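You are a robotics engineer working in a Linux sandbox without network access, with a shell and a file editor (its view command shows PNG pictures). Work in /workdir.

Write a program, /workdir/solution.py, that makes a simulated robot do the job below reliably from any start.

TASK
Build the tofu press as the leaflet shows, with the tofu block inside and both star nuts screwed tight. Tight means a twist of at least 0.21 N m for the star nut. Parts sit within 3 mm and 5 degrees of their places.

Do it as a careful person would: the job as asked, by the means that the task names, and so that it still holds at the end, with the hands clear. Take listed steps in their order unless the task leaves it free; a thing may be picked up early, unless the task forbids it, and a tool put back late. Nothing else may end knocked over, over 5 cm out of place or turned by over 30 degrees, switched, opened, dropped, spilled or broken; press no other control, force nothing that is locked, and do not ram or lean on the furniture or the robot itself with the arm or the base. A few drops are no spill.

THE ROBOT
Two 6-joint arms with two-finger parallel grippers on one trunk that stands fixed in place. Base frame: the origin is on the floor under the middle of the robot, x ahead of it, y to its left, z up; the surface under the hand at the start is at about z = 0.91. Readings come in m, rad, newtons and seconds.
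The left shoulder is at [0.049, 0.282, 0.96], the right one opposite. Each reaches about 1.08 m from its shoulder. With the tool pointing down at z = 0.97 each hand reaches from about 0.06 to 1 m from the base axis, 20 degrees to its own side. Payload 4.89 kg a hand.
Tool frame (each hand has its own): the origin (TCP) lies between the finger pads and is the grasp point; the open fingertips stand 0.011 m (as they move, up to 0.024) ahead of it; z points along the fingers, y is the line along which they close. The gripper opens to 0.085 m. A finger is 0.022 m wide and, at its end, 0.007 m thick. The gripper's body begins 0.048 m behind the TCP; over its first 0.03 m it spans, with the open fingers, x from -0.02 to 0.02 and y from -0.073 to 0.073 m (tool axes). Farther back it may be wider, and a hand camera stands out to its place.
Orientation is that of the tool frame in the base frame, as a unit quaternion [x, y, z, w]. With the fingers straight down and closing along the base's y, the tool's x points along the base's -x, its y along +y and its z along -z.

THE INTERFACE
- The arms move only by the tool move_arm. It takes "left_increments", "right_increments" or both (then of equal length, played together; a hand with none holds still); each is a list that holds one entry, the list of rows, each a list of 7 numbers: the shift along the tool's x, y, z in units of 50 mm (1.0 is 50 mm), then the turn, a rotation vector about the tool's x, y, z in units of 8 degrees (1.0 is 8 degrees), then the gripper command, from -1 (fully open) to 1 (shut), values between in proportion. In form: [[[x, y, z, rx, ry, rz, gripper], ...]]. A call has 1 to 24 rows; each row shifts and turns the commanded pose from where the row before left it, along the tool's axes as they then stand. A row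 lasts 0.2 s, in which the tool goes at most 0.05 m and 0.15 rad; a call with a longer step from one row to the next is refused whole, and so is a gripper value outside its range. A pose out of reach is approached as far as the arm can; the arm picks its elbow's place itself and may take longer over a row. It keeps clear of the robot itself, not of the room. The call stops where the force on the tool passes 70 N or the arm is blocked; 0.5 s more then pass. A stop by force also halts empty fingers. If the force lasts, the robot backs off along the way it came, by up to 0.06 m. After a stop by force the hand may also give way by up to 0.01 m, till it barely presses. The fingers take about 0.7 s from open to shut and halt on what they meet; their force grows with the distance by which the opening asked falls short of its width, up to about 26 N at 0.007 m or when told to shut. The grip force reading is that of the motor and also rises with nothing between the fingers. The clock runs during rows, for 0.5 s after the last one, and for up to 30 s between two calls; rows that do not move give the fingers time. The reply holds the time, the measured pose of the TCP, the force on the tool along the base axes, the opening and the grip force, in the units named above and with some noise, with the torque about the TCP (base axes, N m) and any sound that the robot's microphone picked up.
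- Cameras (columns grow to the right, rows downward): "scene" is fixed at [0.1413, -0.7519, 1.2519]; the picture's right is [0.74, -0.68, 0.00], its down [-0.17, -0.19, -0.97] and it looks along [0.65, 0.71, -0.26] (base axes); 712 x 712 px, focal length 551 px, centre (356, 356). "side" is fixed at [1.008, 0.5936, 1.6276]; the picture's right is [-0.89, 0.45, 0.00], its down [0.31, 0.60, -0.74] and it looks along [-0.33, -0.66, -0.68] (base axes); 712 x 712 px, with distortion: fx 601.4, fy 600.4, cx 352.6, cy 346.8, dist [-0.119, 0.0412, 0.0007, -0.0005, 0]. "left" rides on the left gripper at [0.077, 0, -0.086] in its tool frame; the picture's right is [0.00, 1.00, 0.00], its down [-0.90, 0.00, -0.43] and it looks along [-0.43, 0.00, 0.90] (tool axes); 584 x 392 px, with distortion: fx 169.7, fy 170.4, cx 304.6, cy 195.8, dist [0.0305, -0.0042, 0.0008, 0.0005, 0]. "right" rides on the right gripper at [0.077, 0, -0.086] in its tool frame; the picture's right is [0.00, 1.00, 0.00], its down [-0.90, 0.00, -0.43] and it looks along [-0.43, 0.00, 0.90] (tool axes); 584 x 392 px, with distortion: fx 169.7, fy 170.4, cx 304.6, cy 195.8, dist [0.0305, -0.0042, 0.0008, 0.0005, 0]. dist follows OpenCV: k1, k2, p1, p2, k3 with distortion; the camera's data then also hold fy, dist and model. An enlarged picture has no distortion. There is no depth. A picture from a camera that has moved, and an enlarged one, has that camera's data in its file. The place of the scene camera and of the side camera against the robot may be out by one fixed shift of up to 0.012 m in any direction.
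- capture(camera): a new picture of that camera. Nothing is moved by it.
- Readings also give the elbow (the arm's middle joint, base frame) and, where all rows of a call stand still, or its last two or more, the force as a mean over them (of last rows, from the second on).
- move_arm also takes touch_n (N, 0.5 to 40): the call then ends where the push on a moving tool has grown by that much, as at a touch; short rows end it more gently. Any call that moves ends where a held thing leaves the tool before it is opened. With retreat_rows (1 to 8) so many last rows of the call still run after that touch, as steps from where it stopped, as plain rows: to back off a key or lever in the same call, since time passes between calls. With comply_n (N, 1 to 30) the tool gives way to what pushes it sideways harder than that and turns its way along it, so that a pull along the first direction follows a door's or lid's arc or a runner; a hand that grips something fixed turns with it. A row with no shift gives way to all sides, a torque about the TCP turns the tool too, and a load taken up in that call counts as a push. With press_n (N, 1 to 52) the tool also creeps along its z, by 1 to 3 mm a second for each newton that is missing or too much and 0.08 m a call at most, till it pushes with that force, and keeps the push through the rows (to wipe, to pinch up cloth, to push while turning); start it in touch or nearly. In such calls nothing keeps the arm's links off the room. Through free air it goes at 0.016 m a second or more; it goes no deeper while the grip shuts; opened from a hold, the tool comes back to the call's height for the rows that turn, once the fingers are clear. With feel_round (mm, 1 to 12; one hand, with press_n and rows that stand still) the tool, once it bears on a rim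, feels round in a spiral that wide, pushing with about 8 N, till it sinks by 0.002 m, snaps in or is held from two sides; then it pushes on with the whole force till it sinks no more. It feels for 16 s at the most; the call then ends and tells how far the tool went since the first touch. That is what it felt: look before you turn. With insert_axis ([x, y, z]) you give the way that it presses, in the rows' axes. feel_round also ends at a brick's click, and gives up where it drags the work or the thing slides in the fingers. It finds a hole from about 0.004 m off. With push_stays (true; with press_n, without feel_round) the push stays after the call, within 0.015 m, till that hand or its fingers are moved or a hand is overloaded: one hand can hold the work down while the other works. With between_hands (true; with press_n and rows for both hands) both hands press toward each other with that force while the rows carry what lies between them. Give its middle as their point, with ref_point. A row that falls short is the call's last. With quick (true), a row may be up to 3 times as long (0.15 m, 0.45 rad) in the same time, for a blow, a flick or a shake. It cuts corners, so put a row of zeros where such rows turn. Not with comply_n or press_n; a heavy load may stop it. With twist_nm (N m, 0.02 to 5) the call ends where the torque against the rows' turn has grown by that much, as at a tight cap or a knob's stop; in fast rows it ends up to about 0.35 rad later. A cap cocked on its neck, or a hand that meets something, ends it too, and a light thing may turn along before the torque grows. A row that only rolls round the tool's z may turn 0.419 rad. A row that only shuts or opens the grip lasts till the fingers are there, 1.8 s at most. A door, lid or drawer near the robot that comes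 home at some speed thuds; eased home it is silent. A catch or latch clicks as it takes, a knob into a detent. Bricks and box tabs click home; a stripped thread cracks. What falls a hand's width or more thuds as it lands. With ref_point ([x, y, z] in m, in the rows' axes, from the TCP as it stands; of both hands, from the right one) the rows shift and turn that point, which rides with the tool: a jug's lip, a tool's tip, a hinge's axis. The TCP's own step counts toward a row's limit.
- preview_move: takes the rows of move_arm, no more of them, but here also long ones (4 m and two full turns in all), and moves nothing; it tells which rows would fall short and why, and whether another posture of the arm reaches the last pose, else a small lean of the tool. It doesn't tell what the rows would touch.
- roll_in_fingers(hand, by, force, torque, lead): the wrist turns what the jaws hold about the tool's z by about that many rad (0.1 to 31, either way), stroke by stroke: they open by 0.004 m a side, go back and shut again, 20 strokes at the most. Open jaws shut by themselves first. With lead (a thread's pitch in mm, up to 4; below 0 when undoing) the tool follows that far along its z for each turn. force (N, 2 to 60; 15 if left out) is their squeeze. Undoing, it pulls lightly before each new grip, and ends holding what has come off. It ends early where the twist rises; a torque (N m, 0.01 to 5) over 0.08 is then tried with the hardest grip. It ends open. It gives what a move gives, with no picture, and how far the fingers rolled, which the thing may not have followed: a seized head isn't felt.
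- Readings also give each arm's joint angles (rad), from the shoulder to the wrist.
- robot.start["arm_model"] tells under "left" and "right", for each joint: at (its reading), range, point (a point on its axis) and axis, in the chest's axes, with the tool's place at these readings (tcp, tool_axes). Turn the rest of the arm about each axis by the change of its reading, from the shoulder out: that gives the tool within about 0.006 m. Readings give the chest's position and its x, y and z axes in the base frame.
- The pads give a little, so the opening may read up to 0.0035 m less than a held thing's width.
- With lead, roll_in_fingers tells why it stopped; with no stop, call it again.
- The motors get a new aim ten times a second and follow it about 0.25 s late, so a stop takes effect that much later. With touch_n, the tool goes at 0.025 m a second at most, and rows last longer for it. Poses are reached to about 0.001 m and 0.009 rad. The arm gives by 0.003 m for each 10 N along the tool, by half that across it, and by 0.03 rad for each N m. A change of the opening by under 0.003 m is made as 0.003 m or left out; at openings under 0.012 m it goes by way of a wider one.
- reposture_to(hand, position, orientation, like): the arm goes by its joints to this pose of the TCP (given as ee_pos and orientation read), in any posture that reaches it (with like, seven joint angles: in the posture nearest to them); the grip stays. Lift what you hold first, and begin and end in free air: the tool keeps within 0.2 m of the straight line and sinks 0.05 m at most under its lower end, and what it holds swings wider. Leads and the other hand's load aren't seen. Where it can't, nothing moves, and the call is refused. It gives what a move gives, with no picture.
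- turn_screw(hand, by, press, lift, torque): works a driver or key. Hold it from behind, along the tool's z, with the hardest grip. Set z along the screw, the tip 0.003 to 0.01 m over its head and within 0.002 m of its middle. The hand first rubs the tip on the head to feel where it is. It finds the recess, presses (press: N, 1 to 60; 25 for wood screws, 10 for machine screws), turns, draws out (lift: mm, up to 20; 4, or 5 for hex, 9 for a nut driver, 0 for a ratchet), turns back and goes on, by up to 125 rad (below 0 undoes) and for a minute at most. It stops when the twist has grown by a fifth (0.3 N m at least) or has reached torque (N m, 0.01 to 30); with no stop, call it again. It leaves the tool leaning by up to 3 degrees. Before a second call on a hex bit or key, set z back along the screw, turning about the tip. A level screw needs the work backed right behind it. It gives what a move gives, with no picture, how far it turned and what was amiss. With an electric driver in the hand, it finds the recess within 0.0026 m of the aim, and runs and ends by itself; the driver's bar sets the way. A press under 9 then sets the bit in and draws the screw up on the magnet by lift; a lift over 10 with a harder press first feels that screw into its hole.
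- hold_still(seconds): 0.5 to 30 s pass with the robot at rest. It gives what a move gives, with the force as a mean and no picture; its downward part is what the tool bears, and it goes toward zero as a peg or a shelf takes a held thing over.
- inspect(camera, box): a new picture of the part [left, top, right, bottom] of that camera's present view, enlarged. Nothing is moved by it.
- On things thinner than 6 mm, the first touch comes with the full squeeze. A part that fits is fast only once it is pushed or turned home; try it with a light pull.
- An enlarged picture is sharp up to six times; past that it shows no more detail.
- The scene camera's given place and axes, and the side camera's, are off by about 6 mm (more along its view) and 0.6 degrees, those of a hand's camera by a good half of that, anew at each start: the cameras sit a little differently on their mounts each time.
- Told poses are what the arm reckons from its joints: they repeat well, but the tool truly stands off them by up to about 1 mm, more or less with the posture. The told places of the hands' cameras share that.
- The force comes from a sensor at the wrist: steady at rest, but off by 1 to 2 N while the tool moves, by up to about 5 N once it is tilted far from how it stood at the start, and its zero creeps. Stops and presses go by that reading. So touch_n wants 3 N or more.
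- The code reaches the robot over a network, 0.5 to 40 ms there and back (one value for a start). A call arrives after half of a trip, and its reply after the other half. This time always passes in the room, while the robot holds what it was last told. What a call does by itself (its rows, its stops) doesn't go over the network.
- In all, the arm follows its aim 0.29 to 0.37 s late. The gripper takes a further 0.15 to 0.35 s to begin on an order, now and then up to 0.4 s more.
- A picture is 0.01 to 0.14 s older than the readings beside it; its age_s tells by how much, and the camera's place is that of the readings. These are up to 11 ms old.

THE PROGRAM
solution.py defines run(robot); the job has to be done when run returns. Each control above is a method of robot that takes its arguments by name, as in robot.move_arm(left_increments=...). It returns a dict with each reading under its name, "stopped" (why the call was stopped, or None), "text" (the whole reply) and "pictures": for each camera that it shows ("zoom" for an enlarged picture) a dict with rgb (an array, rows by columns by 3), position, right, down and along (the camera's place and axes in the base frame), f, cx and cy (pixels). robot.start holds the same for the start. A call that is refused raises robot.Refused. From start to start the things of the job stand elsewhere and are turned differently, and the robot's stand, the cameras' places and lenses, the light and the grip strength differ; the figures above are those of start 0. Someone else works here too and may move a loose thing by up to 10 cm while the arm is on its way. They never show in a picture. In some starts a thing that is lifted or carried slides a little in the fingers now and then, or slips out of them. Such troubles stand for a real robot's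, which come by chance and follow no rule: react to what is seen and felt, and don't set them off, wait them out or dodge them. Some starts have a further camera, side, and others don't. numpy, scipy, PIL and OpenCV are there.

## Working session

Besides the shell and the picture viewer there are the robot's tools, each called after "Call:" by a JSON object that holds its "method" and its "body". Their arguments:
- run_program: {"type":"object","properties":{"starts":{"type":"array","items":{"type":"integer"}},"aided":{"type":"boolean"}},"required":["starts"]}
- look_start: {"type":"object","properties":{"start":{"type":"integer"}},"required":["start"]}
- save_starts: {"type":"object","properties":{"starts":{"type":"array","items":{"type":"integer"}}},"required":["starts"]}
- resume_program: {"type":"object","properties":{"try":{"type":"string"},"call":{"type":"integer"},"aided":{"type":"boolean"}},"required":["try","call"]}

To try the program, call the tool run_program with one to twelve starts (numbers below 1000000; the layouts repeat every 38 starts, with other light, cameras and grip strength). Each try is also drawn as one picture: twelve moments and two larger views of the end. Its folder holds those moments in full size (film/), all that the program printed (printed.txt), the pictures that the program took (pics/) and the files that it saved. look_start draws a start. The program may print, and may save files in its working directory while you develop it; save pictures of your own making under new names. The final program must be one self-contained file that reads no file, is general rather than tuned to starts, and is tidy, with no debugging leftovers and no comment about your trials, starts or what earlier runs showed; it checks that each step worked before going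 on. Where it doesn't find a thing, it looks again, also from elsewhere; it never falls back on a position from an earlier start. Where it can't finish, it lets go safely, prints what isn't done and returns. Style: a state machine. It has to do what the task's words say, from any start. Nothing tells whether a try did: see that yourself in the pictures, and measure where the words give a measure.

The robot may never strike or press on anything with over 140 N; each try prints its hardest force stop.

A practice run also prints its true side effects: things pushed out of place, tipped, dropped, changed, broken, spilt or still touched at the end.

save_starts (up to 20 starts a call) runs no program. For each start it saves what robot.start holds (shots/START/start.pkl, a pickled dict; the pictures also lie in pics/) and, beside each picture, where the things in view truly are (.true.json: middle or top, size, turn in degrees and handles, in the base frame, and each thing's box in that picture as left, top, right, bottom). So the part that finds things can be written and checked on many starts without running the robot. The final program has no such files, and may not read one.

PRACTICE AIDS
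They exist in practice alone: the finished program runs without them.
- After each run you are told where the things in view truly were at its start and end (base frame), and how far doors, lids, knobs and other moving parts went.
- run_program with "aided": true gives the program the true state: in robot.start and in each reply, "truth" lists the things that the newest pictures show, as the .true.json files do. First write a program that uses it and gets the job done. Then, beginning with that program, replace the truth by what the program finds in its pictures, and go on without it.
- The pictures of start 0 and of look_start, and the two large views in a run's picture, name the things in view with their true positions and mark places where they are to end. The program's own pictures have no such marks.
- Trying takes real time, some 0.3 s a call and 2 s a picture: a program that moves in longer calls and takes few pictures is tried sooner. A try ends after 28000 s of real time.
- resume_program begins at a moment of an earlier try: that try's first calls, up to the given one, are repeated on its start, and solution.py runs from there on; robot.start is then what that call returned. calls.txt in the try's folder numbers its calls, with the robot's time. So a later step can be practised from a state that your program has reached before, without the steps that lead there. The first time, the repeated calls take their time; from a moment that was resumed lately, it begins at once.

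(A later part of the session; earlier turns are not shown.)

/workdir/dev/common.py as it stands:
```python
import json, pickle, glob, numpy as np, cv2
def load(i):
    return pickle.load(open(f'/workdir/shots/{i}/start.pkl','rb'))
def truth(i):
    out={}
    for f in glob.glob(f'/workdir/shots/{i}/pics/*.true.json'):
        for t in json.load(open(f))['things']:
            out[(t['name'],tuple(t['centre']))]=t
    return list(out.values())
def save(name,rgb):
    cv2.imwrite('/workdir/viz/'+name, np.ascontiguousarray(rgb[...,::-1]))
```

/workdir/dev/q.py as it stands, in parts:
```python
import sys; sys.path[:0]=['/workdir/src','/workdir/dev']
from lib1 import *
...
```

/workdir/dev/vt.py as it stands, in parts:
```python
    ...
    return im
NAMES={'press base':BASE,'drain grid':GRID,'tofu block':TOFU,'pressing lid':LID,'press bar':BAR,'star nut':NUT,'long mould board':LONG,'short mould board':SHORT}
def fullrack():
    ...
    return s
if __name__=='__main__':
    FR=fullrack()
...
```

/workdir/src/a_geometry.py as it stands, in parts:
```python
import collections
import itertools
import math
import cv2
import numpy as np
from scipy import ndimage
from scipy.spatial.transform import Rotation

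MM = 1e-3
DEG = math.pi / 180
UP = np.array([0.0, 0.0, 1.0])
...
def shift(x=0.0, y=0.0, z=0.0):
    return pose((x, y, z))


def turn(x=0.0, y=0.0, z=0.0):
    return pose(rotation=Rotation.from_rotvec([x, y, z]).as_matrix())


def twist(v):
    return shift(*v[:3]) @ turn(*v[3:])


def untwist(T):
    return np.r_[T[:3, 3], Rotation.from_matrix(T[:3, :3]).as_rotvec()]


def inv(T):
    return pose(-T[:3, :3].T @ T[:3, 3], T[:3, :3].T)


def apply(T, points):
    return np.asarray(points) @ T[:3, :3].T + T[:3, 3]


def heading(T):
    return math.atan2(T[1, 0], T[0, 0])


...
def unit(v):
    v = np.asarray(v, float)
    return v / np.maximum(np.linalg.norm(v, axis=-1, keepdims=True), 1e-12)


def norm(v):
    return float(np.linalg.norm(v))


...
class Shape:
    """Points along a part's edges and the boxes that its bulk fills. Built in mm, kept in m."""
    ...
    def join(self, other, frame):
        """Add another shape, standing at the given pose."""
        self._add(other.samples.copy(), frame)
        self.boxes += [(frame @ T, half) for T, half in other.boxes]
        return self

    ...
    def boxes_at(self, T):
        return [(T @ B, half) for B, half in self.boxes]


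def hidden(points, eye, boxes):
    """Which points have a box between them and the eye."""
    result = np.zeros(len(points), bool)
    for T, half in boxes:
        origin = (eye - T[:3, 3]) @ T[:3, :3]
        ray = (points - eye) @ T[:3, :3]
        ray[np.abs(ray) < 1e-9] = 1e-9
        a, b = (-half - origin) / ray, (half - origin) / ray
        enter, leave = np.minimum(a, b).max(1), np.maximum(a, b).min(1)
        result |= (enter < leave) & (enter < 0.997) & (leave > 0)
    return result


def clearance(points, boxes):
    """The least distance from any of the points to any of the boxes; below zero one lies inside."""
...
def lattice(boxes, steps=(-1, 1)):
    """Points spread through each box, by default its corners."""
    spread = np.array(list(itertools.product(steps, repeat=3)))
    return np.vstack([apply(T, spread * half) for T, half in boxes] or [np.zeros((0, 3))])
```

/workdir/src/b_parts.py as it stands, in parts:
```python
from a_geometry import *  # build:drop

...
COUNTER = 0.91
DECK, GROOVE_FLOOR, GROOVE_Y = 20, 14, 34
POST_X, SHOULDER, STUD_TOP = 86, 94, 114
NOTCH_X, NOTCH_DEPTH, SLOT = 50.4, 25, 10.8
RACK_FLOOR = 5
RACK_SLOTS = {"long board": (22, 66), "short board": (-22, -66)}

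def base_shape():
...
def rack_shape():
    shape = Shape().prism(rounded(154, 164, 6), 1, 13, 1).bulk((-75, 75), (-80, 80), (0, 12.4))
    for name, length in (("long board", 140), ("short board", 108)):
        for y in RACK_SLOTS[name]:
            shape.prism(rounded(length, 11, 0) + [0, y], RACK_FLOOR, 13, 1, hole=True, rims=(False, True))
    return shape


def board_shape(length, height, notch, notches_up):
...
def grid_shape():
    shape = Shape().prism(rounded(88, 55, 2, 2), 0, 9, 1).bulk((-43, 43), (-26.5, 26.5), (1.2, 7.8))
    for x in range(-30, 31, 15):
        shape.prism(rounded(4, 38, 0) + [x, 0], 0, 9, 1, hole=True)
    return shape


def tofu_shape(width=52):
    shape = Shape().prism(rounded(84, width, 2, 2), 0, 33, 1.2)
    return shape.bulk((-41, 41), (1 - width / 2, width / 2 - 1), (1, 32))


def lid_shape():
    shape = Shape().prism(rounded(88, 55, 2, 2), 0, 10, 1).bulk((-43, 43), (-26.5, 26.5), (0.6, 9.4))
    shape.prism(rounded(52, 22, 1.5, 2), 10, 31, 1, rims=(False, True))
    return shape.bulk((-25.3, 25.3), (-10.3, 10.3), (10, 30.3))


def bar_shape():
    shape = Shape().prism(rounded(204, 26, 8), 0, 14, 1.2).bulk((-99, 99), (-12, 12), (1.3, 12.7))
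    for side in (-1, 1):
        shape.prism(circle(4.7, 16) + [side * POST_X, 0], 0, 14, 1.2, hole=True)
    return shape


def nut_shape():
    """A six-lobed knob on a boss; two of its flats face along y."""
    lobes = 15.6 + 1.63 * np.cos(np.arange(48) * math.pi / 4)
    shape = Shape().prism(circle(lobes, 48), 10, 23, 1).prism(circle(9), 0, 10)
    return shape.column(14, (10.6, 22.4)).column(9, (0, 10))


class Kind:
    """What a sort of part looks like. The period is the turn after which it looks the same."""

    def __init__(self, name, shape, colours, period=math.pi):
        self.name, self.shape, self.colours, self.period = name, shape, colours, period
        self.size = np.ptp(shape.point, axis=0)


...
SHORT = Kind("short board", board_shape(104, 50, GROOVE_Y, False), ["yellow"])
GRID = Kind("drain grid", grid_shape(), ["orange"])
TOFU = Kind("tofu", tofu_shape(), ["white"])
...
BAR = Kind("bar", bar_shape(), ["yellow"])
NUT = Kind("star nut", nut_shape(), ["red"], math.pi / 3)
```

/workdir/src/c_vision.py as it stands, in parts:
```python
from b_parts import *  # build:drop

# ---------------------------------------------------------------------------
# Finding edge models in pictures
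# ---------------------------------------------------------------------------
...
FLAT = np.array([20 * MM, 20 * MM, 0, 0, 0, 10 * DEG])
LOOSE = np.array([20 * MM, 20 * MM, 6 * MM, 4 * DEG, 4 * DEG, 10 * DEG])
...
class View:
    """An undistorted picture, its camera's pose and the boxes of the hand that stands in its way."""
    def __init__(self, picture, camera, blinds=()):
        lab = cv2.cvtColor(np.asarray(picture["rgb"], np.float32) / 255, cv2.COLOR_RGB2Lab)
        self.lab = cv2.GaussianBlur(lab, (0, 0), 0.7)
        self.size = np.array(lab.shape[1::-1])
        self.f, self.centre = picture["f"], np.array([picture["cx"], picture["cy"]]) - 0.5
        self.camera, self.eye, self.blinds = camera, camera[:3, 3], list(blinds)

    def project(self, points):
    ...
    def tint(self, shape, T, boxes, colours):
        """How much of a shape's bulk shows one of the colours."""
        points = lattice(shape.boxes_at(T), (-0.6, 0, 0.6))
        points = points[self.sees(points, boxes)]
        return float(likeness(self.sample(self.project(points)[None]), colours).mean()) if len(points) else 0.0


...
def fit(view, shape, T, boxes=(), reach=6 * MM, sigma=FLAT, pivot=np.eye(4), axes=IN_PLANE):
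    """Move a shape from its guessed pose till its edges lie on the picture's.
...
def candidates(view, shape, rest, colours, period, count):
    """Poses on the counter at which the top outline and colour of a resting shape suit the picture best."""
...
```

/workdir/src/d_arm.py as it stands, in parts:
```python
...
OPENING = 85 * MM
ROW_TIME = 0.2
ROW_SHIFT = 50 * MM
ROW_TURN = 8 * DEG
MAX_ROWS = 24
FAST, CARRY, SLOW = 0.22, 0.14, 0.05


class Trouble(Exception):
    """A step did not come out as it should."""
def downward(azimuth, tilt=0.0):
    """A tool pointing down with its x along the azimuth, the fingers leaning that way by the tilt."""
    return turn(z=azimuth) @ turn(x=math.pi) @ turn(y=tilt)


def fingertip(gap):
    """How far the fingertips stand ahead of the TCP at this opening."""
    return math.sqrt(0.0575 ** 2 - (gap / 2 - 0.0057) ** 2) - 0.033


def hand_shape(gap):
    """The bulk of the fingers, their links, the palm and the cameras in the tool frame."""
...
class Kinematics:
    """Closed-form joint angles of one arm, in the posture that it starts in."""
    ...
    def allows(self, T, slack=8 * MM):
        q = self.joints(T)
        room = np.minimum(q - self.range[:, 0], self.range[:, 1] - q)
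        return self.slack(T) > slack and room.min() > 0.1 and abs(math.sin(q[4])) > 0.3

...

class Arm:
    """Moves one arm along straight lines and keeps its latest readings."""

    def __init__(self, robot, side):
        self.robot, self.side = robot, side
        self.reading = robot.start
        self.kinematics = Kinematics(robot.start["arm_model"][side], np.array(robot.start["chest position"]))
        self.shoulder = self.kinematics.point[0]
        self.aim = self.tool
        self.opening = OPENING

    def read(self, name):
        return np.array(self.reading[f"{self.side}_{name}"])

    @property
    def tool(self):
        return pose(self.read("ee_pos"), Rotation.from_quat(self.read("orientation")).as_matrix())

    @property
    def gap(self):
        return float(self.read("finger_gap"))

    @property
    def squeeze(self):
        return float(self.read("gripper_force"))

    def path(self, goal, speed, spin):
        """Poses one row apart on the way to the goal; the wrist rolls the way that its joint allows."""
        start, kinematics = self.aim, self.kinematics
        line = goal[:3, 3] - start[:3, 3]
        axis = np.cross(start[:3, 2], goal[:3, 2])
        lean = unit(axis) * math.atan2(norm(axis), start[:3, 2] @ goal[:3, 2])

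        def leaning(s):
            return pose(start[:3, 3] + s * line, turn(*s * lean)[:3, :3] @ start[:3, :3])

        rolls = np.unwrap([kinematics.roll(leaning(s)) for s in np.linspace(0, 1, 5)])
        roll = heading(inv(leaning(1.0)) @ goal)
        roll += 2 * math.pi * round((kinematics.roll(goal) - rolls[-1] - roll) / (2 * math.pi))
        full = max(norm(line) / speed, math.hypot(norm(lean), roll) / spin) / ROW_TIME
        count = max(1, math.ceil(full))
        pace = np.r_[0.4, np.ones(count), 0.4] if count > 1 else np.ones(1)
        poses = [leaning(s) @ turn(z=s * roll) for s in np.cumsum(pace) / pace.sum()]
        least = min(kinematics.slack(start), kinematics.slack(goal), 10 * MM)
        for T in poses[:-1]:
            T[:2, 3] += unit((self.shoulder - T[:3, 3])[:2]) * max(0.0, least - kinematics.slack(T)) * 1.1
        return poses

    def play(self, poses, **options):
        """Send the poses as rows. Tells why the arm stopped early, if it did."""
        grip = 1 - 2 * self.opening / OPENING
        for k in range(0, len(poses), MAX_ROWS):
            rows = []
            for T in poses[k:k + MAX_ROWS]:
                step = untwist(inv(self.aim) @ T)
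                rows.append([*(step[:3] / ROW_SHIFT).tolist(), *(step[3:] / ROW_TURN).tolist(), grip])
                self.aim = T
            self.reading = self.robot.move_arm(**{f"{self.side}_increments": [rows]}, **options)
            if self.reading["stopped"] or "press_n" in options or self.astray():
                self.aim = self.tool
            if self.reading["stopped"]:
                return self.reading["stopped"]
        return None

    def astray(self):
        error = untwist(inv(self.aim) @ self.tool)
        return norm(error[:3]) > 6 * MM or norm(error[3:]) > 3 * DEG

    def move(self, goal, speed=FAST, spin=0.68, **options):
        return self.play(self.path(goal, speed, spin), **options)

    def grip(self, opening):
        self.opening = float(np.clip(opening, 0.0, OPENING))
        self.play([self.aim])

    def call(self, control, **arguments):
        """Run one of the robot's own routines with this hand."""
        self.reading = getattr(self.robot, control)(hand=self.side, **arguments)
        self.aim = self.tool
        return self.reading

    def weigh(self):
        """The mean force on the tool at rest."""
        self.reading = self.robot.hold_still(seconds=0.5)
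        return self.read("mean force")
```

```bash
cd /workdir && df -h . | tail -1 && python3 - <<'E'
s=open('src/a_geometry.py').read()
s=s.replace("result |= (enter < leave) & (enter < 0.997) & (leave > 0)","result |= (0 < enter) & (enter < leave) & (enter < 0.997)")
s=s.replace('''def heading(T):''','''def about(point, move):
    """A move along the base axes that turns about the given point."""
    return shift(*point) @ move @ shift(*-np.asarray(point))


def heading(T):''')
open('src/a_geometry.py','w').write(s)

s=open('src/d_arm.py').read()
i=s.index('class Arm:')
s=s[:i]+'''class Arm:
    """Moves one arm along straight lines and keeps its latest readings."""

    def __init__(self, robot, side):
        self.robot, self.side = robot, side
        self.reading = robot.start
        self.kinematics = Kinematics(robot.start["arm_model"][side], np.array(robot.start["chest position"]))
        self.shoulder = self.kinematics.point[0]
        self.aim = self.pose
        self.opening = OPENING

    def read(self, name):
        return np.array(self.reading[f"{self.side}_{name}"])

    @property
    def pose(self):
        return pose(self.read("ee_pos"), Rotation.from_quat(self.read("orientation")).as_matrix())

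    @property
    def gap(self):
        return float(self.read("finger_gap"))

    def within_reach(self, T, slack=10 * MM):
        """The pose, drawn toward the shoulder as far as the arm needs."""
        for _ in range(3):
            lack = max(0.0, slack - self.kinematics.slack(T))
            T = shift(*unit((self.shoulder - T[:3, 3])[:2]) * lack * 1.05) @ T
        return T

    def path(self, start, goal, speed, spin=0.68):
        """Poses one row apart on the way to the goal; the wrist rolls the way that its joint allows."""
        kinematics = self.kinematics
        line = goal[:3, 3] - start[:3, 3]
        axis = np.cross(start[:3, 2], goal[:3, 2])
        lean = unit(axis) * math.atan2(norm(axis), start[:3, 2] @ goal[:3, 2])

        def leaning(s):
            return pose(start[:3, 3] + s * line, turn(*s * lean)[:3, :3] @ start[:3, :3])

        rolls = np.unwrap([kinematics.roll(leaning(s)) for s in np.linspace(0, 1, 5)])
        roll = heading(inv(leaning(1.0)) @ goal)
        roll += 2 * math.pi * round((kinematics.roll(goal) - rolls[-1] - roll) / (2 * math.pi))
        count = math.ceil(max(norm(line) / speed, math.hypot(norm(lean), roll) / spin) / ROW_TIME - 1e-6)
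        pace = np.r_[0.4, np.ones(count), 0.4] if count > 1 else np.ones(1)
        poses = [leaning(s) @ turn(z=s * roll) for s in np.cumsum(pace) / pace.sum()]
        least = min(kinematics.slack(start), kinematics.slack(goal), 10 * MM)
        return [self.within_reach(T, least) for T in poses[:-1]] + [goal]

    def play(self, poses, **options):
        """Send the poses as rows. Tells why the arm stopped early, if it did."""
        grip = 1 - 2 * self.opening / OPENING
        for k in range(0, len(poses), MAX_ROWS):
            rows, aim = [], self.aim
            for T in poses[k:k + MAX_ROWS]:
                step, aim = untwist(inv(aim) @ T), T
                rows.append([*(step[:3] / ROW_SHIFT).tolist(), *(step[3:] / ROW_TURN).tolist(), grip])
            self.reading = self.robot.move_arm(**{f"{self.side}_increments": [rows]}, **options)
            error = untwist(inv(aim) @ self.pose)
            astray = norm(error[:3]) > 10 * MM or norm(error[3:]) > 4 * DEG
            stopped = self.reading["stopped"] or ("the arm fell short" if astray else None)
            self.aim = self.pose if stopped or "press_n" in options else aim
            if stopped:
                return stopped
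        return None

    def move(self, *goals, speed=FAST, spin=0.68):
        """Go through the goals in turn; anything that stops the arm is a trouble."""
        legs = zip((self.aim,) + goals, goals)
        stopped = self.play([T for start, goal in legs for T in self.path(start, goal, speed, spin)])
        if stopped:
            raise Trouble(stopped)

    def feel(self, goal, speed, force=TOUCH):
        """Go toward the goal till something is touched. Tells whether the arm was stopped."""
        return bool(self.play(self.path(self.aim, goal, speed, 0.15), touch_n=force))

    def travel(self, goal, level, speed=FAST):
        """Go up to the level, across, and down to the goal."""
        over = [self.within_reach(shift(z=max(0.0, level - T[2, 3])) @ T) for T in (self.aim, goal)]
        step = untwist(inv(self.aim) @ goal)
        near = norm((goal - self.aim)[:2, 3]) < 20 * MM and norm(step[3:]) < 15 * DEG
        self.move(*([] if near else over), goal, speed=speed)

    def settle(self, goal, points, tolerance):
        """Bring points that ride with the tool to where the goal puts them, as seen from above.

        The arm rounds off steps under a millimetre, so each try steps aside and comes back in one longer step.
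        """
        wanted = apply(goal, points)
        centre = wanted.mean(0)
        lever = np.cross(UP, wanted - centre)[:, :2]
        start, made, needed = self.aim, np.zeros(3), []
        for attempt in range(12):
            miss = (wanted - apply(self.pose, points))[:, :2]
            if np.linalg.norm(miss, axis=1).max() < tolerance * (1 + attempt / 10):
                return
            needed.append(made + np.r_[miss.mean(0), (miss * lever).sum() / (lever ** 2).sum()])
            made = np.median(needed, axis=0)
            aim = about(centre, shift(*made[:2]) @ turn(z=made[2])) @ start
            aside = turn(z=0.3 + 1.7 * attempt) @ shift(5 * MM) @ turn(z=2 * DEG - 0.3 - 1.7 * attempt)
            stopped = self.play([about(centre, aside) @ aim, aim])
            if stopped:
                raise Trouble(stopped)

    def grip(self, opening):
        self.opening = float(np.clip(opening, 0.0, OPENING))
        self.play([self.aim])

    def call(self, control, **arguments):
        """Run one of the robot's own routines with this hand. Tells why it stopped early, if it did."""
        self.reading = getattr(self.robot, control)(hand=self.side, **arguments)
        self.aim, self.opening = self.pose, self.gap
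        return self.reading["stopped"]
'''
s=s.replace("FAST, CARRY, SLOW = 0.22, 0.14, 0.05\n","FAST, CARRY, SLOW, CREEP = 0.22, 0.14, 0.025, 0.008\nTOUCH = 5\n")
open('src/d_arm.py','w').write(s)

s=open('src/b_parts.py').read()
i=s.index('class Kind:')
s=s[:i]+'''Grip = collections.namedtuple("Grip", "width height offsets tilts squeeze", defaults=((0,), (0,), 0))


class Kind:
    """A sort of part: its looks, the turn after which it looks the same, and how it is held and built in.

    A grip tells the width between the pads, the fingertips' height on the part, the offsets along it and the
    tilts of the hand, the best first, and the opening to shut to. The entry is the height on the base at which
    the part begins to go in, and the play is how far it may be off there.
    """

    def __init__(self, name, shape, colours, period=math.pi, grip=None, seats=(), entry=0, play=0):
        self.name, self.shape, self.colours, self.period, self.grip = name, shape, colours, period, grip
        self.seats = [shift(x * MM, y * MM, z * MM) @ turn(z=yaw * DEG) for x, y, z, yaw in seats]
        self.entry, self.play = entry * MM, play * MM
        self.size = shape.point.max(0) * [2, 2, 1]
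        self.turns = [turn(z=k * period) for k in range(round(2 * math.pi / period))]


BASE = Kind("base", base_shape(), ["brown"])
RACK = Kind("rack", rack_shape(), ["brown", "orange", "yellow"], 2 * math.pi)
LONG = Kind("long board", board_shape(136, 56, NOTCH_X, True), ["orange"],
            grip=Grip(10, 32, (0, -12, 12, -24), (20, 10, 30, 0, 38, -12)),
            seats=[(0, y, GROOVE_FLOOR, 0) for y in (-GROOVE_Y, GROOVE_Y)], entry=DECK, play=0.4)
SHORT = Kind("short board", board_shape(104, 50, GROOVE_Y, False), ["yellow"],
             grip=Grip(10, 33, (0, -3, 3), (30, 35, 25, 40)),
             seats=[(x, 0, DECK, 90) for x in (-NOTCH_X, NOTCH_X)], entry=WALL_TOP, play=0.4)
GRID = Kind("drain grid", grid_shape(), ["orange"], grip=Grip(55, 3.5, (0, -8), (0, 8, -8)),
            seats=[(0, 0, DECK, 0)], entry=WALL_TOP, play=1.0)
TOFU = Kind("tofu", tofu_shape(), ["white"], grip=Grip(52, 21, (0, -8), (0, 10, -10, 20), 44.5),
            seats=[(0, 0, 29, 0)], entry=WALL_TOP, play=2.0)
LID = Kind("lid", lid_shape(), ["orange", "yellow"], grip=Grip(22, 15, (0, -8), (0, 10, -10, 20)),
           seats=[(0, 0, 62, 0)], entry=WALL_TOP, play=1.0)
BAR = Kind("bar", bar_shape(), ["yellow"], grip=Grip(26, 3.5, (0, -10), (0, 10, -10)),
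           seats=[(0, 0, SHOULDER, 0)], entry=STUD_TOP, play=0.6)
NUT = Kind("star nut", nut_shape(), ["red"], math.pi / 3, grip=Grip(29.7, 9),
           seats=[(x, 0, 108, 0) for x in (-POST_X, POST_X)], entry=STUD_TOP, play=0.8)
LEAFLET = [LONG, LONG, SHORT, SHORT, GRID, TOFU, LID, BAR, NUT, NUT]
'''
s=s.replace("DECK, GROOVE_FLOOR, GROOVE_Y = 20, 14, 34","DECK, GROOVE_FLOOR, GROOVE_Y, WALL_TOP = 20, 14, 34, 70")
s=s.replace("RACK_FLOOR = 5\n","RACK_FLOOR, DISH_FLOOR = 5, 5\n")
open('src/b_parts.py','w').write(s)
E
cat > src/e_scene.py <<'E'
from c_vision import *  # build:drop
from d_arm import *  # build:drop


# ---------------------------------------------------------------------------
# What is known of the things on the counter
# ---------------------------------------------------------------------------

class Part:
    """A thing that rests on the counter or rides on a carrier: the base, the rack or an arm."""

    def __init__(self, kind, T, carrier=None):
        self.kind = kind
        self.put(T, carrier)

    def put(self, T, carrier):
        self.carrier = carrier
        self.local = inv(carrier.pose) @ T if carrier else T

    @property
    def pose(self):
        return self.carrier.pose @ self.local if self.carrier else self.local

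    @property
    def points(self):
        return apply(self.pose, self.kind.shape.point)


def racked_boards():
    """The boards that a full rack holds, with their poses in it."""
    return [(kind, shift(0, y * MM, RACK_FLOOR * MM)) for kind in (LONG, SHORT) for y in RACK_SLOTS[kind.name]]


def loaded(kind, riders):
    shape = Shape().join(kind.shape, np.eye(4))
    for rider, local in riders:
        shape.join(rider.shape, local)
    return shape


class Scene:
    """All parts that have been found, and the ways to find them in a view."""

    LEAST_SUPPORT = {BASE: 0.47, RACK: 0.47, GRID: 0.68, LID: 0.58, TOFU: 0.6, BAR: 0.54, NUT: 0.6}

    def __init__(self):
        self.parts = []

    def first(self, kind):
        return next((part for part in self.parts if part.kind is kind), None)

    def riders(self, carrier, kind=None):
        return [part for part in self.parts if part.carrier is carrier and kind in (None, part.kind)]

    def loose(self, kind):
        return [part for part in self.parts
                if part.kind is kind and (part.carrier is None or part.carrier is self.first(RACK))]

    def shape(self, part):
        return loaded(part.kind, [(rider.kind, rider.local) for rider in self.riders(part)])

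    def others(self, part):
        return [other for other in self.parts if part is None or part not in (other, other.carrier)]

    def boxes(self, without=None):
        return [box for part in self.others(without) for box in part.kind.shape.boxes_at(part.pose)]

    def points(self, without=None):
        return np.vstack([part.points for part in self.others(without)] or [np.zeros((0, 3))])

    def measure(self, view, part, reach, sigma=FLAT, **options):
        """Fit a part and its riders to the view, starting from where it is believed to be."""
        return fit(view, self.shape(part), part.pose, self.boxes(part), reach, sigma, **options)

    def scan(self, view, kinds):
        """Look all over the view for these kinds, and move or add the parts that it shows."""
        sightings = []
        for kind in kinds:
            known = self.first(kind) if kind in (BASE, RACK) else None
            shape = self.shape(known) if known else loaded(kind, racked_boards() if kind is RACK else [])
            rest = shift(z=COUNTER + (DISH_FLOOR * MM if kind is TOFU else 0))
            for guess in candidates(view, shape, rest, kind.colours, 2 * math.pi if known else kind.period, 4):
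                result = fit(view, shape, guess)
                if (result.support > self.LEAST_SUPPORT[kind] and result.seen > 0.6
                        and view.tint(shape, result.pose, [], kind.colours) > 0.3):
                    sightings.append((result.support, kind, result.pose))
        fresh = []
        for _, kind, T in sorted(sightings, key=lambda sighting: -sighting[0]):
            stale = [part for part in self.loose(kind) if part not in fresh]
            taken = [box for part in self.parts if part not in stale and part.carrier not in stale
                     for box in part.kind.shape.boxes_at(part.pose)]
            if clearance(lattice(kind.shape.boxes_at(T), (-0.8, -0.4, 0, 0.4, 0.8)), taken) < -MM:
                continue
            nearest = min(stale, key=lambda part: norm((part.pose - T)[:2, 3]), default=None)
            room = sum(part.kind is kind for part in self.parts) < max(1, len(kind.seats))
            if nearest and (not room or norm((nearest.pose - T)[:2, 3]) < 25 * MM):
                nearest.put(T, None)
                fresh.append(nearest)
            elif room:
                fresh.append(self.add(kind, T))
        return fresh

    def add(self, kind, T):
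        part = Part(kind, T)
        self.parts.append(part)
        if kind is RACK:
            self.parts += [Part(board, T @ local, part) for board, local in racked_boards()]
        return part


# ---------------------------------------------------------------------------
# The hands' cameras
# ---------------------------------------------------------------------------

def told_pose(picture):
    axes = np.stack([picture["right"], picture["down"], picture["along"]], 1)
    return pose(picture["position"], Rotation.from_matrix(axes).as_matrix())


class Camera:
    """A hand's camera and what has been learnt of how it truly sits on its mount."""

    MOUNT_ERROR = np.r_[[3 * MM] * 3, [0.4 * DEG] * 3]
    ARM_ERROR = np.r_[[0.3 * MM] * 3, [0.05 * DEG] * 3]

    def __init__(self, arm):
        picture = arm.robot.start["pictures"][arm.side]
        self.arm, self.calibrated = arm, False
        self.nominal = self.mount = inv(arm.pose) @ told_pose(picture)
        self.f, self.centre = picture["f"], np.array([picture["cx"], picture["cy"]])
        self.size = np.array(np.shape(picture["rgb"])[1::-1])

    def look(self, points, margin=8):
        """An enlarged view of those of the points that the hand does not hide."""
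        arm, hand = self.arm, hand_shape(self.arm.gap)
        camera = arm.pose @ self.mount
        shown = ~hidden(points, camera[:3, 3], hand.boxes_at(arm.pose))
        local = apply(inv(camera), points[shown] if shown.any() else points)
        pixels = (local[:, :2] / np.maximum(local[:, 2:], 20 * MM) * self.f + self.centre).clip(0, self.size)
        half = np.minimum(np.maximum(np.ptp(pixels, axis=0) / 2 + margin, self.size / 12 + 1), self.size / 2)
        middle = ((pixels.min(0) + pixels.max(0)) / 2).clip(half, self.size - half)
        box = np.r_[middle - half, middle + half].astype(int).tolist()
        picture = arm.robot.inspect(camera=arm.side, box=box)["pictures"]["zoom"]
        tool = told_pose(picture) @ inv(self.nominal)
        return View(picture, tool @ self.mount, hand.boxes_at(tool))

    def vantage(self, target, distance, azimuth):
        """A tool pose in reach from which the camera looks at the target, as steeply as it can."""
        outward = unit((target - self.arm.shoulder) * [1, 1, 0])
        for lean in np.arange(0, 46, 7.5) * DEG:
            T = turn(*np.cross(outward, UP) * lean) @ downward(azimuth)
            T[:3, 3] = target - T[:3, :3] @ (self.mount[:3, 3] + distance * UP)
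            T[2, 3] = max(T[2, 3], TRANSIT)
            if self.arm.kinematics.allows(T, 15 * MM):
                return T
        return None

    def calibrate(self, views, shape, T, boxes):
        """Learn the mount from views of one resting thing. Tells that thing's pose."""
        tools = [view.camera @ inv(self.mount) for view in views]
        for reach in (8 * MM, 2.5 * MM, 1 * MM):
            sightings = []
            for view, tool in zip(views, tools):
                view.camera = tool @ self.mount
                result = fit(view, shape, T, boxes, reach, LOOSE)
                if result.support > 0.35:
                    spread = np.linalg.inv(result.information + np.diag(LOOSE ** -2)) + np.diag(self.ARM_ERROR ** 2)
                    sightings.append((tool, inv(view.camera) @ result.pose, np.linalg.cholesky(np.linalg.inv(spread))))
            if len(sightings) < 2:
                raise Trouble(f"the {self.arm.side} camera could not be calibrated")

            def solution(p, start=T):
                return self.nominal @ twist(p[:6] * self.MOUNT_ERROR), start @ shift(*p[6:8]) @ turn(z=p[8])

            def residuals(p):
                mount, T = solution(p)
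                return np.concatenate([p[:6]] + [untwist(inv(T) @ tool @ mount @ seen) @ root
                                                 for tool, seen, root in sightings])

            self.mount, T = solution(least_squares(residuals, np.zeros(9), x_scale="jac", loss="soft_l1").x)
        self.calibrated = True
        return T
E
python3 - <<'E'
s=open('/workdir/src/a_geometry.py').read()
s=s.replace("import collections\n","import collections\nimport enum\n").replace("from scipy import ndimage\n","from scipy import ndimage\nfrom scipy.optimize import least_squares\n").replace("import math\nimport cv2","import math\n\nimport cv2")
open('/workdir/src/a_geometry.py','w').write(s)
s=open('/workdir/src/c_vision.py').read()
s=s.replace('''        self.camera, self.eye, self.blinds = camera, camera[:3, 3], list(blinds)
''','''        self.camera, self.blinds = camera, list(blinds)

    eye = property(lambda self: self.camera[:3, 3])
''')
open('/workdir/src/c_vision.py','w').write(s)
s=open('/workdir/src/d_arm.py').read()
s=s.replace("from a_geometry import *","from b_parts import *").replace("TOUCH = 5\n","TOUCH = 5\nHEADROOM = COUNTER + 0.16\nTRANSIT = HEADROOM + 0.06\n")
open('/workdir/src/d_arm.py','w').write(s)
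E
cat > src/f_plan.py <<'E'
from e_scene import *  # build:drop


# ---------------------------------------------------------------------------
# Choosing how to take hold
# ---------------------------------------------------------------------------

HOVER = 2.5 * MM
OPEN_BY, RELEASE_BY = 18 * MM, 7 * MM

Hold = collections.namedtuple("Hold", "cost arm tool width")
Plan = collections.namedtuple("Plan", "cost arm tool width seat")


def holds(kind, arms):
    """The ways to hold a kind of part: the tool's pose in the part's frame, at a cost."""
    grip = kind.grip
    for arm, spin, offset, tilt in itertools.product(arms, kind.turns, grip.offsets, grip.tilts):
        tool = (spin @ shift(offset * MM, 0, grip.height * MM) @ downward(0, tilt * DEG)
                @ shift(z=-fingertip(grip.width * MM)))
        cost = grip.offsets.index(offset) + grip.tilts.index(tilt) + 3 * arms.index(arm)
        yield Hold(cost, arm, tool, grip.width * MM)


def lowest_carry(kind):
    """How far down on the base the fingers can take a part: those that it fills the mould with stay outside."""
    seat = kind.seats[0][2, 3]
    return max(seat, (WALL_TOP + 2 - kind.grip.height) * MM) if kind in (GRID, TOFU) else seat


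class Planner:
    """Picks an arm and a hold that reach and keep the hand clear, both where a part is and where it goes."""

    def __init__(self, scene, arms):
        self.scene, self.shoulders = scene, np.array([arm.shoulder for arm in arms])
        self.kit = self.shoulders[:, :2].astype(np.float32)

    def note_kit(self):
        """Nothing unknown stands between the robot and the parts that were seen."""
        self.kit = cv2.convexHull(np.vstack([self.kit, self.scene.points()[:, :2]]).astype(np.float32))[:, 0]

    def beyond_kit(self, points):
        return max([0.0] + [-cv2.pointPolygonTest(self.kit, (float(x), float(y)), True) for x, y, _ in points])

    def reach_cost(self, arm, T, lift):
        slack = min(arm.kinematics.slack(T), arm.kinematics.slack(shift(z=lift) @ T))
        return max(0.0, 30 * MM - slack) / (8 * MM) if slack > 6 * MM else math.inf

    def room_cost(self, arm, T, gap, points):
        """The cost of the hand standing at a pose, from what it comes near."""
        if not arm.kinematics.allows(T, 0):
            return math.inf
        boxes = hand_shape(gap).boxes_at(T)
        corners = lattice(boxes)
        room = clearance(points[np.linalg.norm(points - T[:3, 3], axis=1) < 0.2], boxes)
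        if room < 0 or corners[:, 2].min() < COUNTER + MM:
            return math.inf
        beyond = self.beyond_kit(corners[corners[:, 2] < TRANSIT])
        return max(0.0, 5 * MM - room) / MM + max(0.0, beyond - 25 * MM) / (5 * MM)

    def placings(self, part, seats, arms, base):
        """The plans whose arm reaches the seat with the base at this pose, the cheapest first."""
        kind, plans = part.kind, []
        for hold, seat in itertools.product(holds(kind, arms), seats):
            for spin in kind.turns:
                low = base @ shift(z=lowest_carry(kind) - seat[2, 3]) @ seat @ spin @ hold.tool
                lift = kind.entry + 3 * HOVER - lowest_carry(kind)
                plans.append(Plan(hold.cost + self.reach_cost(hold.arm, low, lift), *hold[1:], seat @ spin))
        return sorted((plan for plan in plans if plan.cost < math.inf), key=lambda plan: plan.cost)

    def plan(self, part, seats, arms, moved=None, move=np.eye(4)):
        """The best plan for a part, or None. The rack or the base may be thought of as moved."""
        base = self.scene.first(BASE)
        place = (move if moved is base else np.eye(4)) @ base.pose
        start = (move if moved and moved is part.carrier else np.eye(4)) @ part.pose
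        lift = part.kind.size[2] + 6 * MM if part.carrier else 20 * MM
        points = np.vstack([apply(move, other.points) if moved and moved in (other, other.carrier) else other.points
                            for other in self.scene.others(part)])
        plans = [plan._replace(cost=plan.cost + self.reach_cost(plan.arm, start @ plan.tool, lift))
                 for plan in self.placings(part, seats, arms, place)]
        best = Plan(math.inf, None, None, None, None)
        for plan in sorted(plans, key=lambda plan: plan.cost):
            if plan.cost >= best.cost:
                break
            low = place @ shift(z=lowest_carry(part.kind) - plan.seat[2, 3]) @ plan.seat @ plan.tool
            cost = plan.cost + self.room_cost(plan.arm, low, plan.width + RELEASE_BY, points)
            if cost < best.cost:
                cost += self.room_cost(plan.arm, start @ plan.tool, plan.width + OPEN_BY, points)
                cost += abs(plan.arm.kinematics.roll(low) - plan.arm.kinematics.roll(start @ plan.tool)) / 3
            if cost < best.cost:
                best = plan._replace(cost=cost)
        return best if best.arm else None
E
cat > dev/pt.py <<'E'
import sys,time; sys.path[:0]=['/workdir/src','/workdir/dev']
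from f_plan import *
from common import *
NAMES={'press base':BASE,'drain grid':GRID,'tofu block':TOFU,'pressing lid':LID,'press bar':BAR,'star nut':NUT,'long mould board':LONG,'short mould board':SHORT}
class R: pass
def setup(i):
    r=R(); r.start=load(i); arms=[Arm(r,'left'),Arm(r,'right')]; T=truth(i); sc=Scene()
    bs=[t for t in T if 'mould' in t['name']]; c=np.mean([t['centre'][:2] for t in bs],0); d=np.mean([t['centre'][:2] for t in bs if 'long' in t['name']],0)-c
    sc.add(RACK,shift(*c,COUNTER)@turn(z=math.atan2(d[1],d[0])-math.pi/2))
    for t in T:
        k=NAMES.get(t['name'])
        if k and k not in(LONG,SHORT): sc.add(k,shift(*t['centre'][:2],COUNTER+(.005 if k is TOFU else 0))@turn(z=t['yaw']*DEG))
    pl=Planner(sc,arms); pl.note_kit(); return sc,pl,arms
if __name__=='__main__':
  for i in range(int(sys.argv[1]),int(sys.argv[2])):
    sc,pl,arms=setup(i); base=sc.first(BASE); out=[]; t0=time.time(); used=[]
    for kind in LEAFLET:
        part=max(sc.loose(kind),key=lambda p:p.pose[0,3]); seats=[s for s in kind.seats if not any(norm(p.local[:3,3]-s[:3,3])<.01 for p in sc.riders(base,kind))]
        if kind is NUT: seats=[max(seats,key=lambda s:(base.pose@s)[0,3])]
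        p=pl.plan(part,seats,arms)
        if p:
            tilt=math.degrees(math.acos(-p.tool[2,2].clip(-1,1))); out.append(f'{kind.name[:2]}:{p.arm.side[0]}{tilt:.0f}/{p.cost:.0f}'); part.put(base.pose@p.seat,base); arms=[p.arm]+[a for a in arms if a is not p.arm]
        else: out.append(kind.name[:2]+':NONE'); part.put(base.pose@seats[0],base)
    print(i,f'{time.time()-t0:.0f}s',' '.join(out),flush=True)
E
python3 dev/pt.py 0 19 > /tmp/a & python3 dev/pt.py 19 38 > /tmp/b; wait; cat /tmp/a /tmp/b
```

```text
/dev/vda        252G  2.2G   79G   3% /
0 2s lo:l38/13 lo:l20/2 sh:l30/5 sh:l30/5 dr:r0/5 to:r0/2 li:r0/0 ba:r0/0 st:NONE st:r0/0
1 2s lo:l20/0 lo:l20/0 sh:l30/6 sh:l30/6 dr:l0/1 to:l0/2 li:l0/2 ba:l0/0 st:l0/5 st:l0/0
2 2s lo:l20/0 lo:l20/0 sh:l30/6 sh:l30/6 dr:l0/3 to:l0/2 li:l0/0 ba:l0/0 st:l0/4 st:l0/0
3 2s lo:NONE lo:l30/4 sh:l30/5 sh:l30/5 dr:r0/8 to:r0/2 li:r0/0 ba:r0/0 st:NONE st:r0/0
4 2s lo:l30/3 lo:l20/0 sh:l30/5 sh:l30/5 dr:l0/2 to:l0/2 li:l0/2 ba:l0/0 st:NONE st:l0/0
5 3s lo:l20/2 lo:l20/0 sh:l30/5 sh:l30/5 dr:l0/5 to:l0/2 li:l0/0 ba:l0/0 st:l0/0 st:l0/0
6 2s lo:l20/0 lo:l20/1 sh:l30/6 sh:l30/6 dr:l0/2 to:l0/2 li:l0/0 ba:l0/0 st:l0/0 st:l0/0
7 3s lo:l30/9 lo:l20/0 sh:l30/5 sh:l30/5 dr:l0/2 to:l0/2 li:l0/0 ba:l0/1 st:l0/0 st:l0/0
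8 2s lo:NONE lo:l30/5 sh:l30/5 sh:l30/5 dr:l0/4 to:l0/2 li:l0/0 ba:l10/1 st:NONE st:l0/0
9 4s lo:l20/2 lo:l20/2 sh:l30/5 sh:l30/5 dr:l0/3 to:l0/2 li:l0/2 ba:l0/0 st:l0/0 st:l0/0
10 2s lo:l20/0 lo:l20/0 sh:l30/6 sh:l30/6 dr:l0/2 to:l0/2 li:l0/0 ba:l0/0 st:l0/0 st:l0/0
11 5s lo:l20/5 lo:l20/0 sh:l30/5 sh:l30/5 dr:l0/2 to:l0/2 li:l0/0 ba:l0/0 st:l0/0 st:l0/0
12 2s lo:l20/1 lo:l20/1 sh:l30/5 sh:l30/6 dr:l0/2 to:l0/2 li:l0/0 ba:l0/0 st:l0/0 st:l0/0
13 3s lo:l20/1 lo:l20/0 sh:l30/6 sh:l30/6 dr:r8/16 to:r0/2 li:r0/3 ba:r10/2 st:l0/8 st:l0/0
14 2s lo:NONE lo:NONE sh:l30/7 sh:NONE dr:l0/4 to:l0/3 li:l0/2 ba:r0/3 st:NONE st:r0/0
15 3s lo:r30/7 lo:NONE sh:l30/9 sh:l30/6 dr:r0/6 to:r0/2 li:r0/0 ba:r0/0 st:NONE st:r0/0
16 3s lo:l20/0 lo:l20/2 sh:l30/6 sh:l30/6 dr:l0/2 to:l0/2 li:l0/0 ba:l0/0 st:l0/0 st:l0/0
17 3s lo:r30/10 lo:r30/4 sh:r30/5 sh:r30/5 dr:r0/5 to:r0/2 li:r0/0 ba:r0/0 st:r0/0 st:r0/0
18 3s lo:NONE lo:NONE sh:l30/5 sh:l30/5 dr:l0/5 to:l0/2 li:l0/0 ba:l10/5 st:l0/0 st:l0/0
19 2s lo:l20/0 lo:l20/0 sh:l30/5 sh:l30/5 dr:l0/2 to:l0/2 li:l0/0 ba:l0/0 st:l0/0 st:l0/0
20 2s lo:l38/13 lo:l30/3 sh:l30/6 sh:l30/6 dr:l0/6 to:l0/2 li:l0/1 ba:l10/2 st:NONE st:l0/2
21 2s lo:l20/3 lo:l20/2 sh:l30/5 sh:l30/5 dr:l0/2 to:l0/2 li:l0/0 ba:l0/0 st:l0/4 st:l0/0
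22 5s lo:l20/5 lo:l20/0 sh:l30/5 sh:l30/5 dr:l0/2 to:l0/2 li:l0/0 ba:l0/0 st:l0/0 st:l0/0
23 3s lo:l20/0 lo:l20/0 sh:l30/5 sh:l30/5 dr:l0/2 to:l0/2 li:l0/0 ba:l0/0 st:l0/0 st:l0/0
24 3s lo:l38/18 lo:l20/2 sh:l30/8 sh:l30/5 dr:l0/3 to:l0/2 li:l0/1 ba:l0/0 st:l0/0 st:l0/0
25 4s lo:l20/3 lo:l20/0 sh:l30/5 sh:l30/5 dr:l0/2 to:l0/2 li:l0/0 ba:l0/0 st:l0/5 st:l0/0
26 2s lo:l20/0 lo:l20/3 sh:l30/6 sh:l30/6 dr:l0/2 to:l0/2 li:l10/2 ba:l0/0 st:l0/1 st:l0/0
27 4s lo:l20/4 lo:l20/0 sh:l30/5 sh:l30/5 dr:l0/5 to:l0/2 li:l0/0 ba:l0/0 st:l0/0 st:l0/0
28 3s lo:l20/2 lo:l20/0 sh:l30/5 sh:l30/5 dr:l0/4 to:l0/2 li:l0/0 ba:l0/0 st:l0/0 st:l0/0
29 3s lo:l30/4 lo:l20/0 sh:l30/5 sh:l30/6 dr:l0/4 to:l0/2 li:l0/0 ba:l10/3 st:l0/0 st:l0/0
30 3s lo:r38/20 lo:r30/4 sh:r30/5 sh:r30/5 dr:r0/2 to:r0/2 li:r0/0 ba:r0/0 st:r0/0 st:r0/0
31 3s lo:l20/0 lo:l20/1 sh:l30/6 sh:l30/6 dr:l0/2 to:l0/2 li:l0/0 ba:l0/0 st:l0/5 st:l0/0
32 3s lo:l20/2 lo:l20/1 sh:l30/5 sh:l30/6 dr:l0/3 to:l0/2 li:l0/0 ba:l0/0 st:l0/0 st:l0/0
33 6s lo:l20/5 lo:l20/3 sh:l30/5 sh:l30/5 dr:l0/5 to:l0/2 li:l0/0 ba:l0/0 st:l0/0 st:l0/0
34 3s lo:r30/8 lo:r30/2 sh:r30/5 sh:r30/5 dr:r0/4 to:r0/2 li:r0/0 ba:r0/0 st:r0/0 st:r0/0
35 3s lo:l30/6 lo:l20/0 sh:l30/5 sh:l30/6 dr:l0/4 to:l0/2 li:l0/0 ba:l0/0 st:l0/2 st:l0/0
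36 3s lo:l30/5 lo:l20/0 sh:l30/5 sh:l30/5 dr:l0/2 to:l0/2 li:l0/2 ba:l0/0 st:l0/1 st:l0/0
37 2s lo:NONE lo:NONE sh:l30/6 sh:l30/5 dr:r0/5 to:r0/2 li:r0/0 ba:r0/0 st:NONE st:r0/0
```

```bash
cd /workdir && cat > /tmp/t.py <<'E'
import sys; sys.path[:0]=['/workdir/src','/workdir/dev']
from pt import *
np.set_printoptions(suppress=True,precision=1,linewidth=200)
sc,pl,arms=setup(33); base=sc.first(BASE)
for p,s in zip(sc.loose(LONG),LONG.seats): p.put(base.pose@s,base)
pts=np.vstack([p.points for p in [base]+sc.riders(base)])
for h in (27,30,33,36):
  for tilt in (0,20,25,30,35,40):
    out=[]
    for off in (-6,-3,0,3,6):
        tool=shift(off*MM,0,h*MM)@downward(0,tilt*DEG)@shift(z=-fingertip(.01))
        T=base.pose@SHORT.seats[0]@tool; b=hand_shape(.017).boxes_at(T)
        c=[clearance(pts,[x]) for x in b]; out.append(f'{min(c)*1e3:5.1f}[{np.argmin(c)}]')
    cs=lattice(b); print(h,tilt,' '.join(out),[round(pl.beyond_kit((c:=lattice(hand_shape(.017).boxes_at(base.pose@SHORT.seats[0]@s@tool)))[c[:,2]<TRANSIT])*1e3) for s in SHORT.turns])
E
python3 /tmp/t.py
```

```text
27 0  -6.4[8]  -6.4[8]  -6.4[8]  -6.4[8]  -6.4[8] [0, 47]
27 20  -0.4[8]  -1.5[8]  -2.3[8]  -3.3[8]  -5.2[8] [38, 8]
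27 25  -2.0[1]   0.4[8]  -1.3[8]  -2.6[8]  -3.7[8] [47, 0]
27 30  -4.6[1]  -2.0[1]   0.6[1]  -1.1[8]  -2.7[8] [55, 0]
27 35  -6.3[1]  -4.8[1]  -2.4[1]  -1.5[7]  -0.9[7] [62, 0]
27 40  -6.4[1]  -6.3[1]  -5.4[1]  -3.6[7]  -3.5[7] [68, 0]
30 0  -6.4[8]  -6.4[8]  -6.4[8]  -6.4[8]  -6.4[8] [0, 47]
30 20   1.0[8]  -0.1[6]  -1.1[6]  -3.3[8]  -5.5[8] [38, 8]
30 25  -0.7[1]   1.2[8]  -0.1[8]  -0.9[6]  -2.2[8] [47, 0]
30 30  -3.1[1]  -0.5[1]   1.2[6]  -0.4[8]  -1.1[8] [55, 0]
30 35  -5.6[1]  -3.1[1]  -0.6[1]   1.0[7]  -0.4[8] [62, 0]
30 40  -6.1[1]  -5.8[1]  -3.5[1]  -1.7[7]  -1.2[7] [68, 0]
33 0  -6.5[8]  -6.5[8]  -6.5[8]  -6.5[8]  -6.5[8] [0, 47]
33 20   1.1[6]  -0.1[6]  -1.0[8]  -3.0[8]  -5.2[8] [38, 8]
33 25   0.6[1]   1.2[6]   0.1[6]  -0.6[6]  -2.5[8] [47, 0]
33 30  -1.6[1]   1.0[1]   1.2[6]   0.2[6]  -0.6[6] [55, 0]
33 35  -3.8[1]  -1.4[1]   1.1[1]   1.1[6]   0.4[6] [62, 0]
33 40  -6.0[1]  -3.9[1]  -1.6[1]   0.5[7]   1.0[7] [68, 0]
36 0  -6.5[8]  -6.5[8]  -6.5[8]  -6.5[8]  -6.5[8] [0, 47]
36 20   1.2[6]   0.2[6]  -1.2[8]  -3.3[8]  -5.2[8] [38, 8]
36 25   1.9[6]   1.2[6]   0.2[6]  -0.3[6]  -2.6[8] [47, 0]
36 30  -0.1[1]   2.3[6]   1.2[6]   0.1[6]  -0.4[6] [55, 0]
36 35  -2.1[1]   0.3[1]   2.1[6]   1.1[6]   0.2[6] [62, 0]
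36 40  -4.2[1]  -1.9[1]   0.4[1]   2.0[6]   1.0[6] [68, 0]
```

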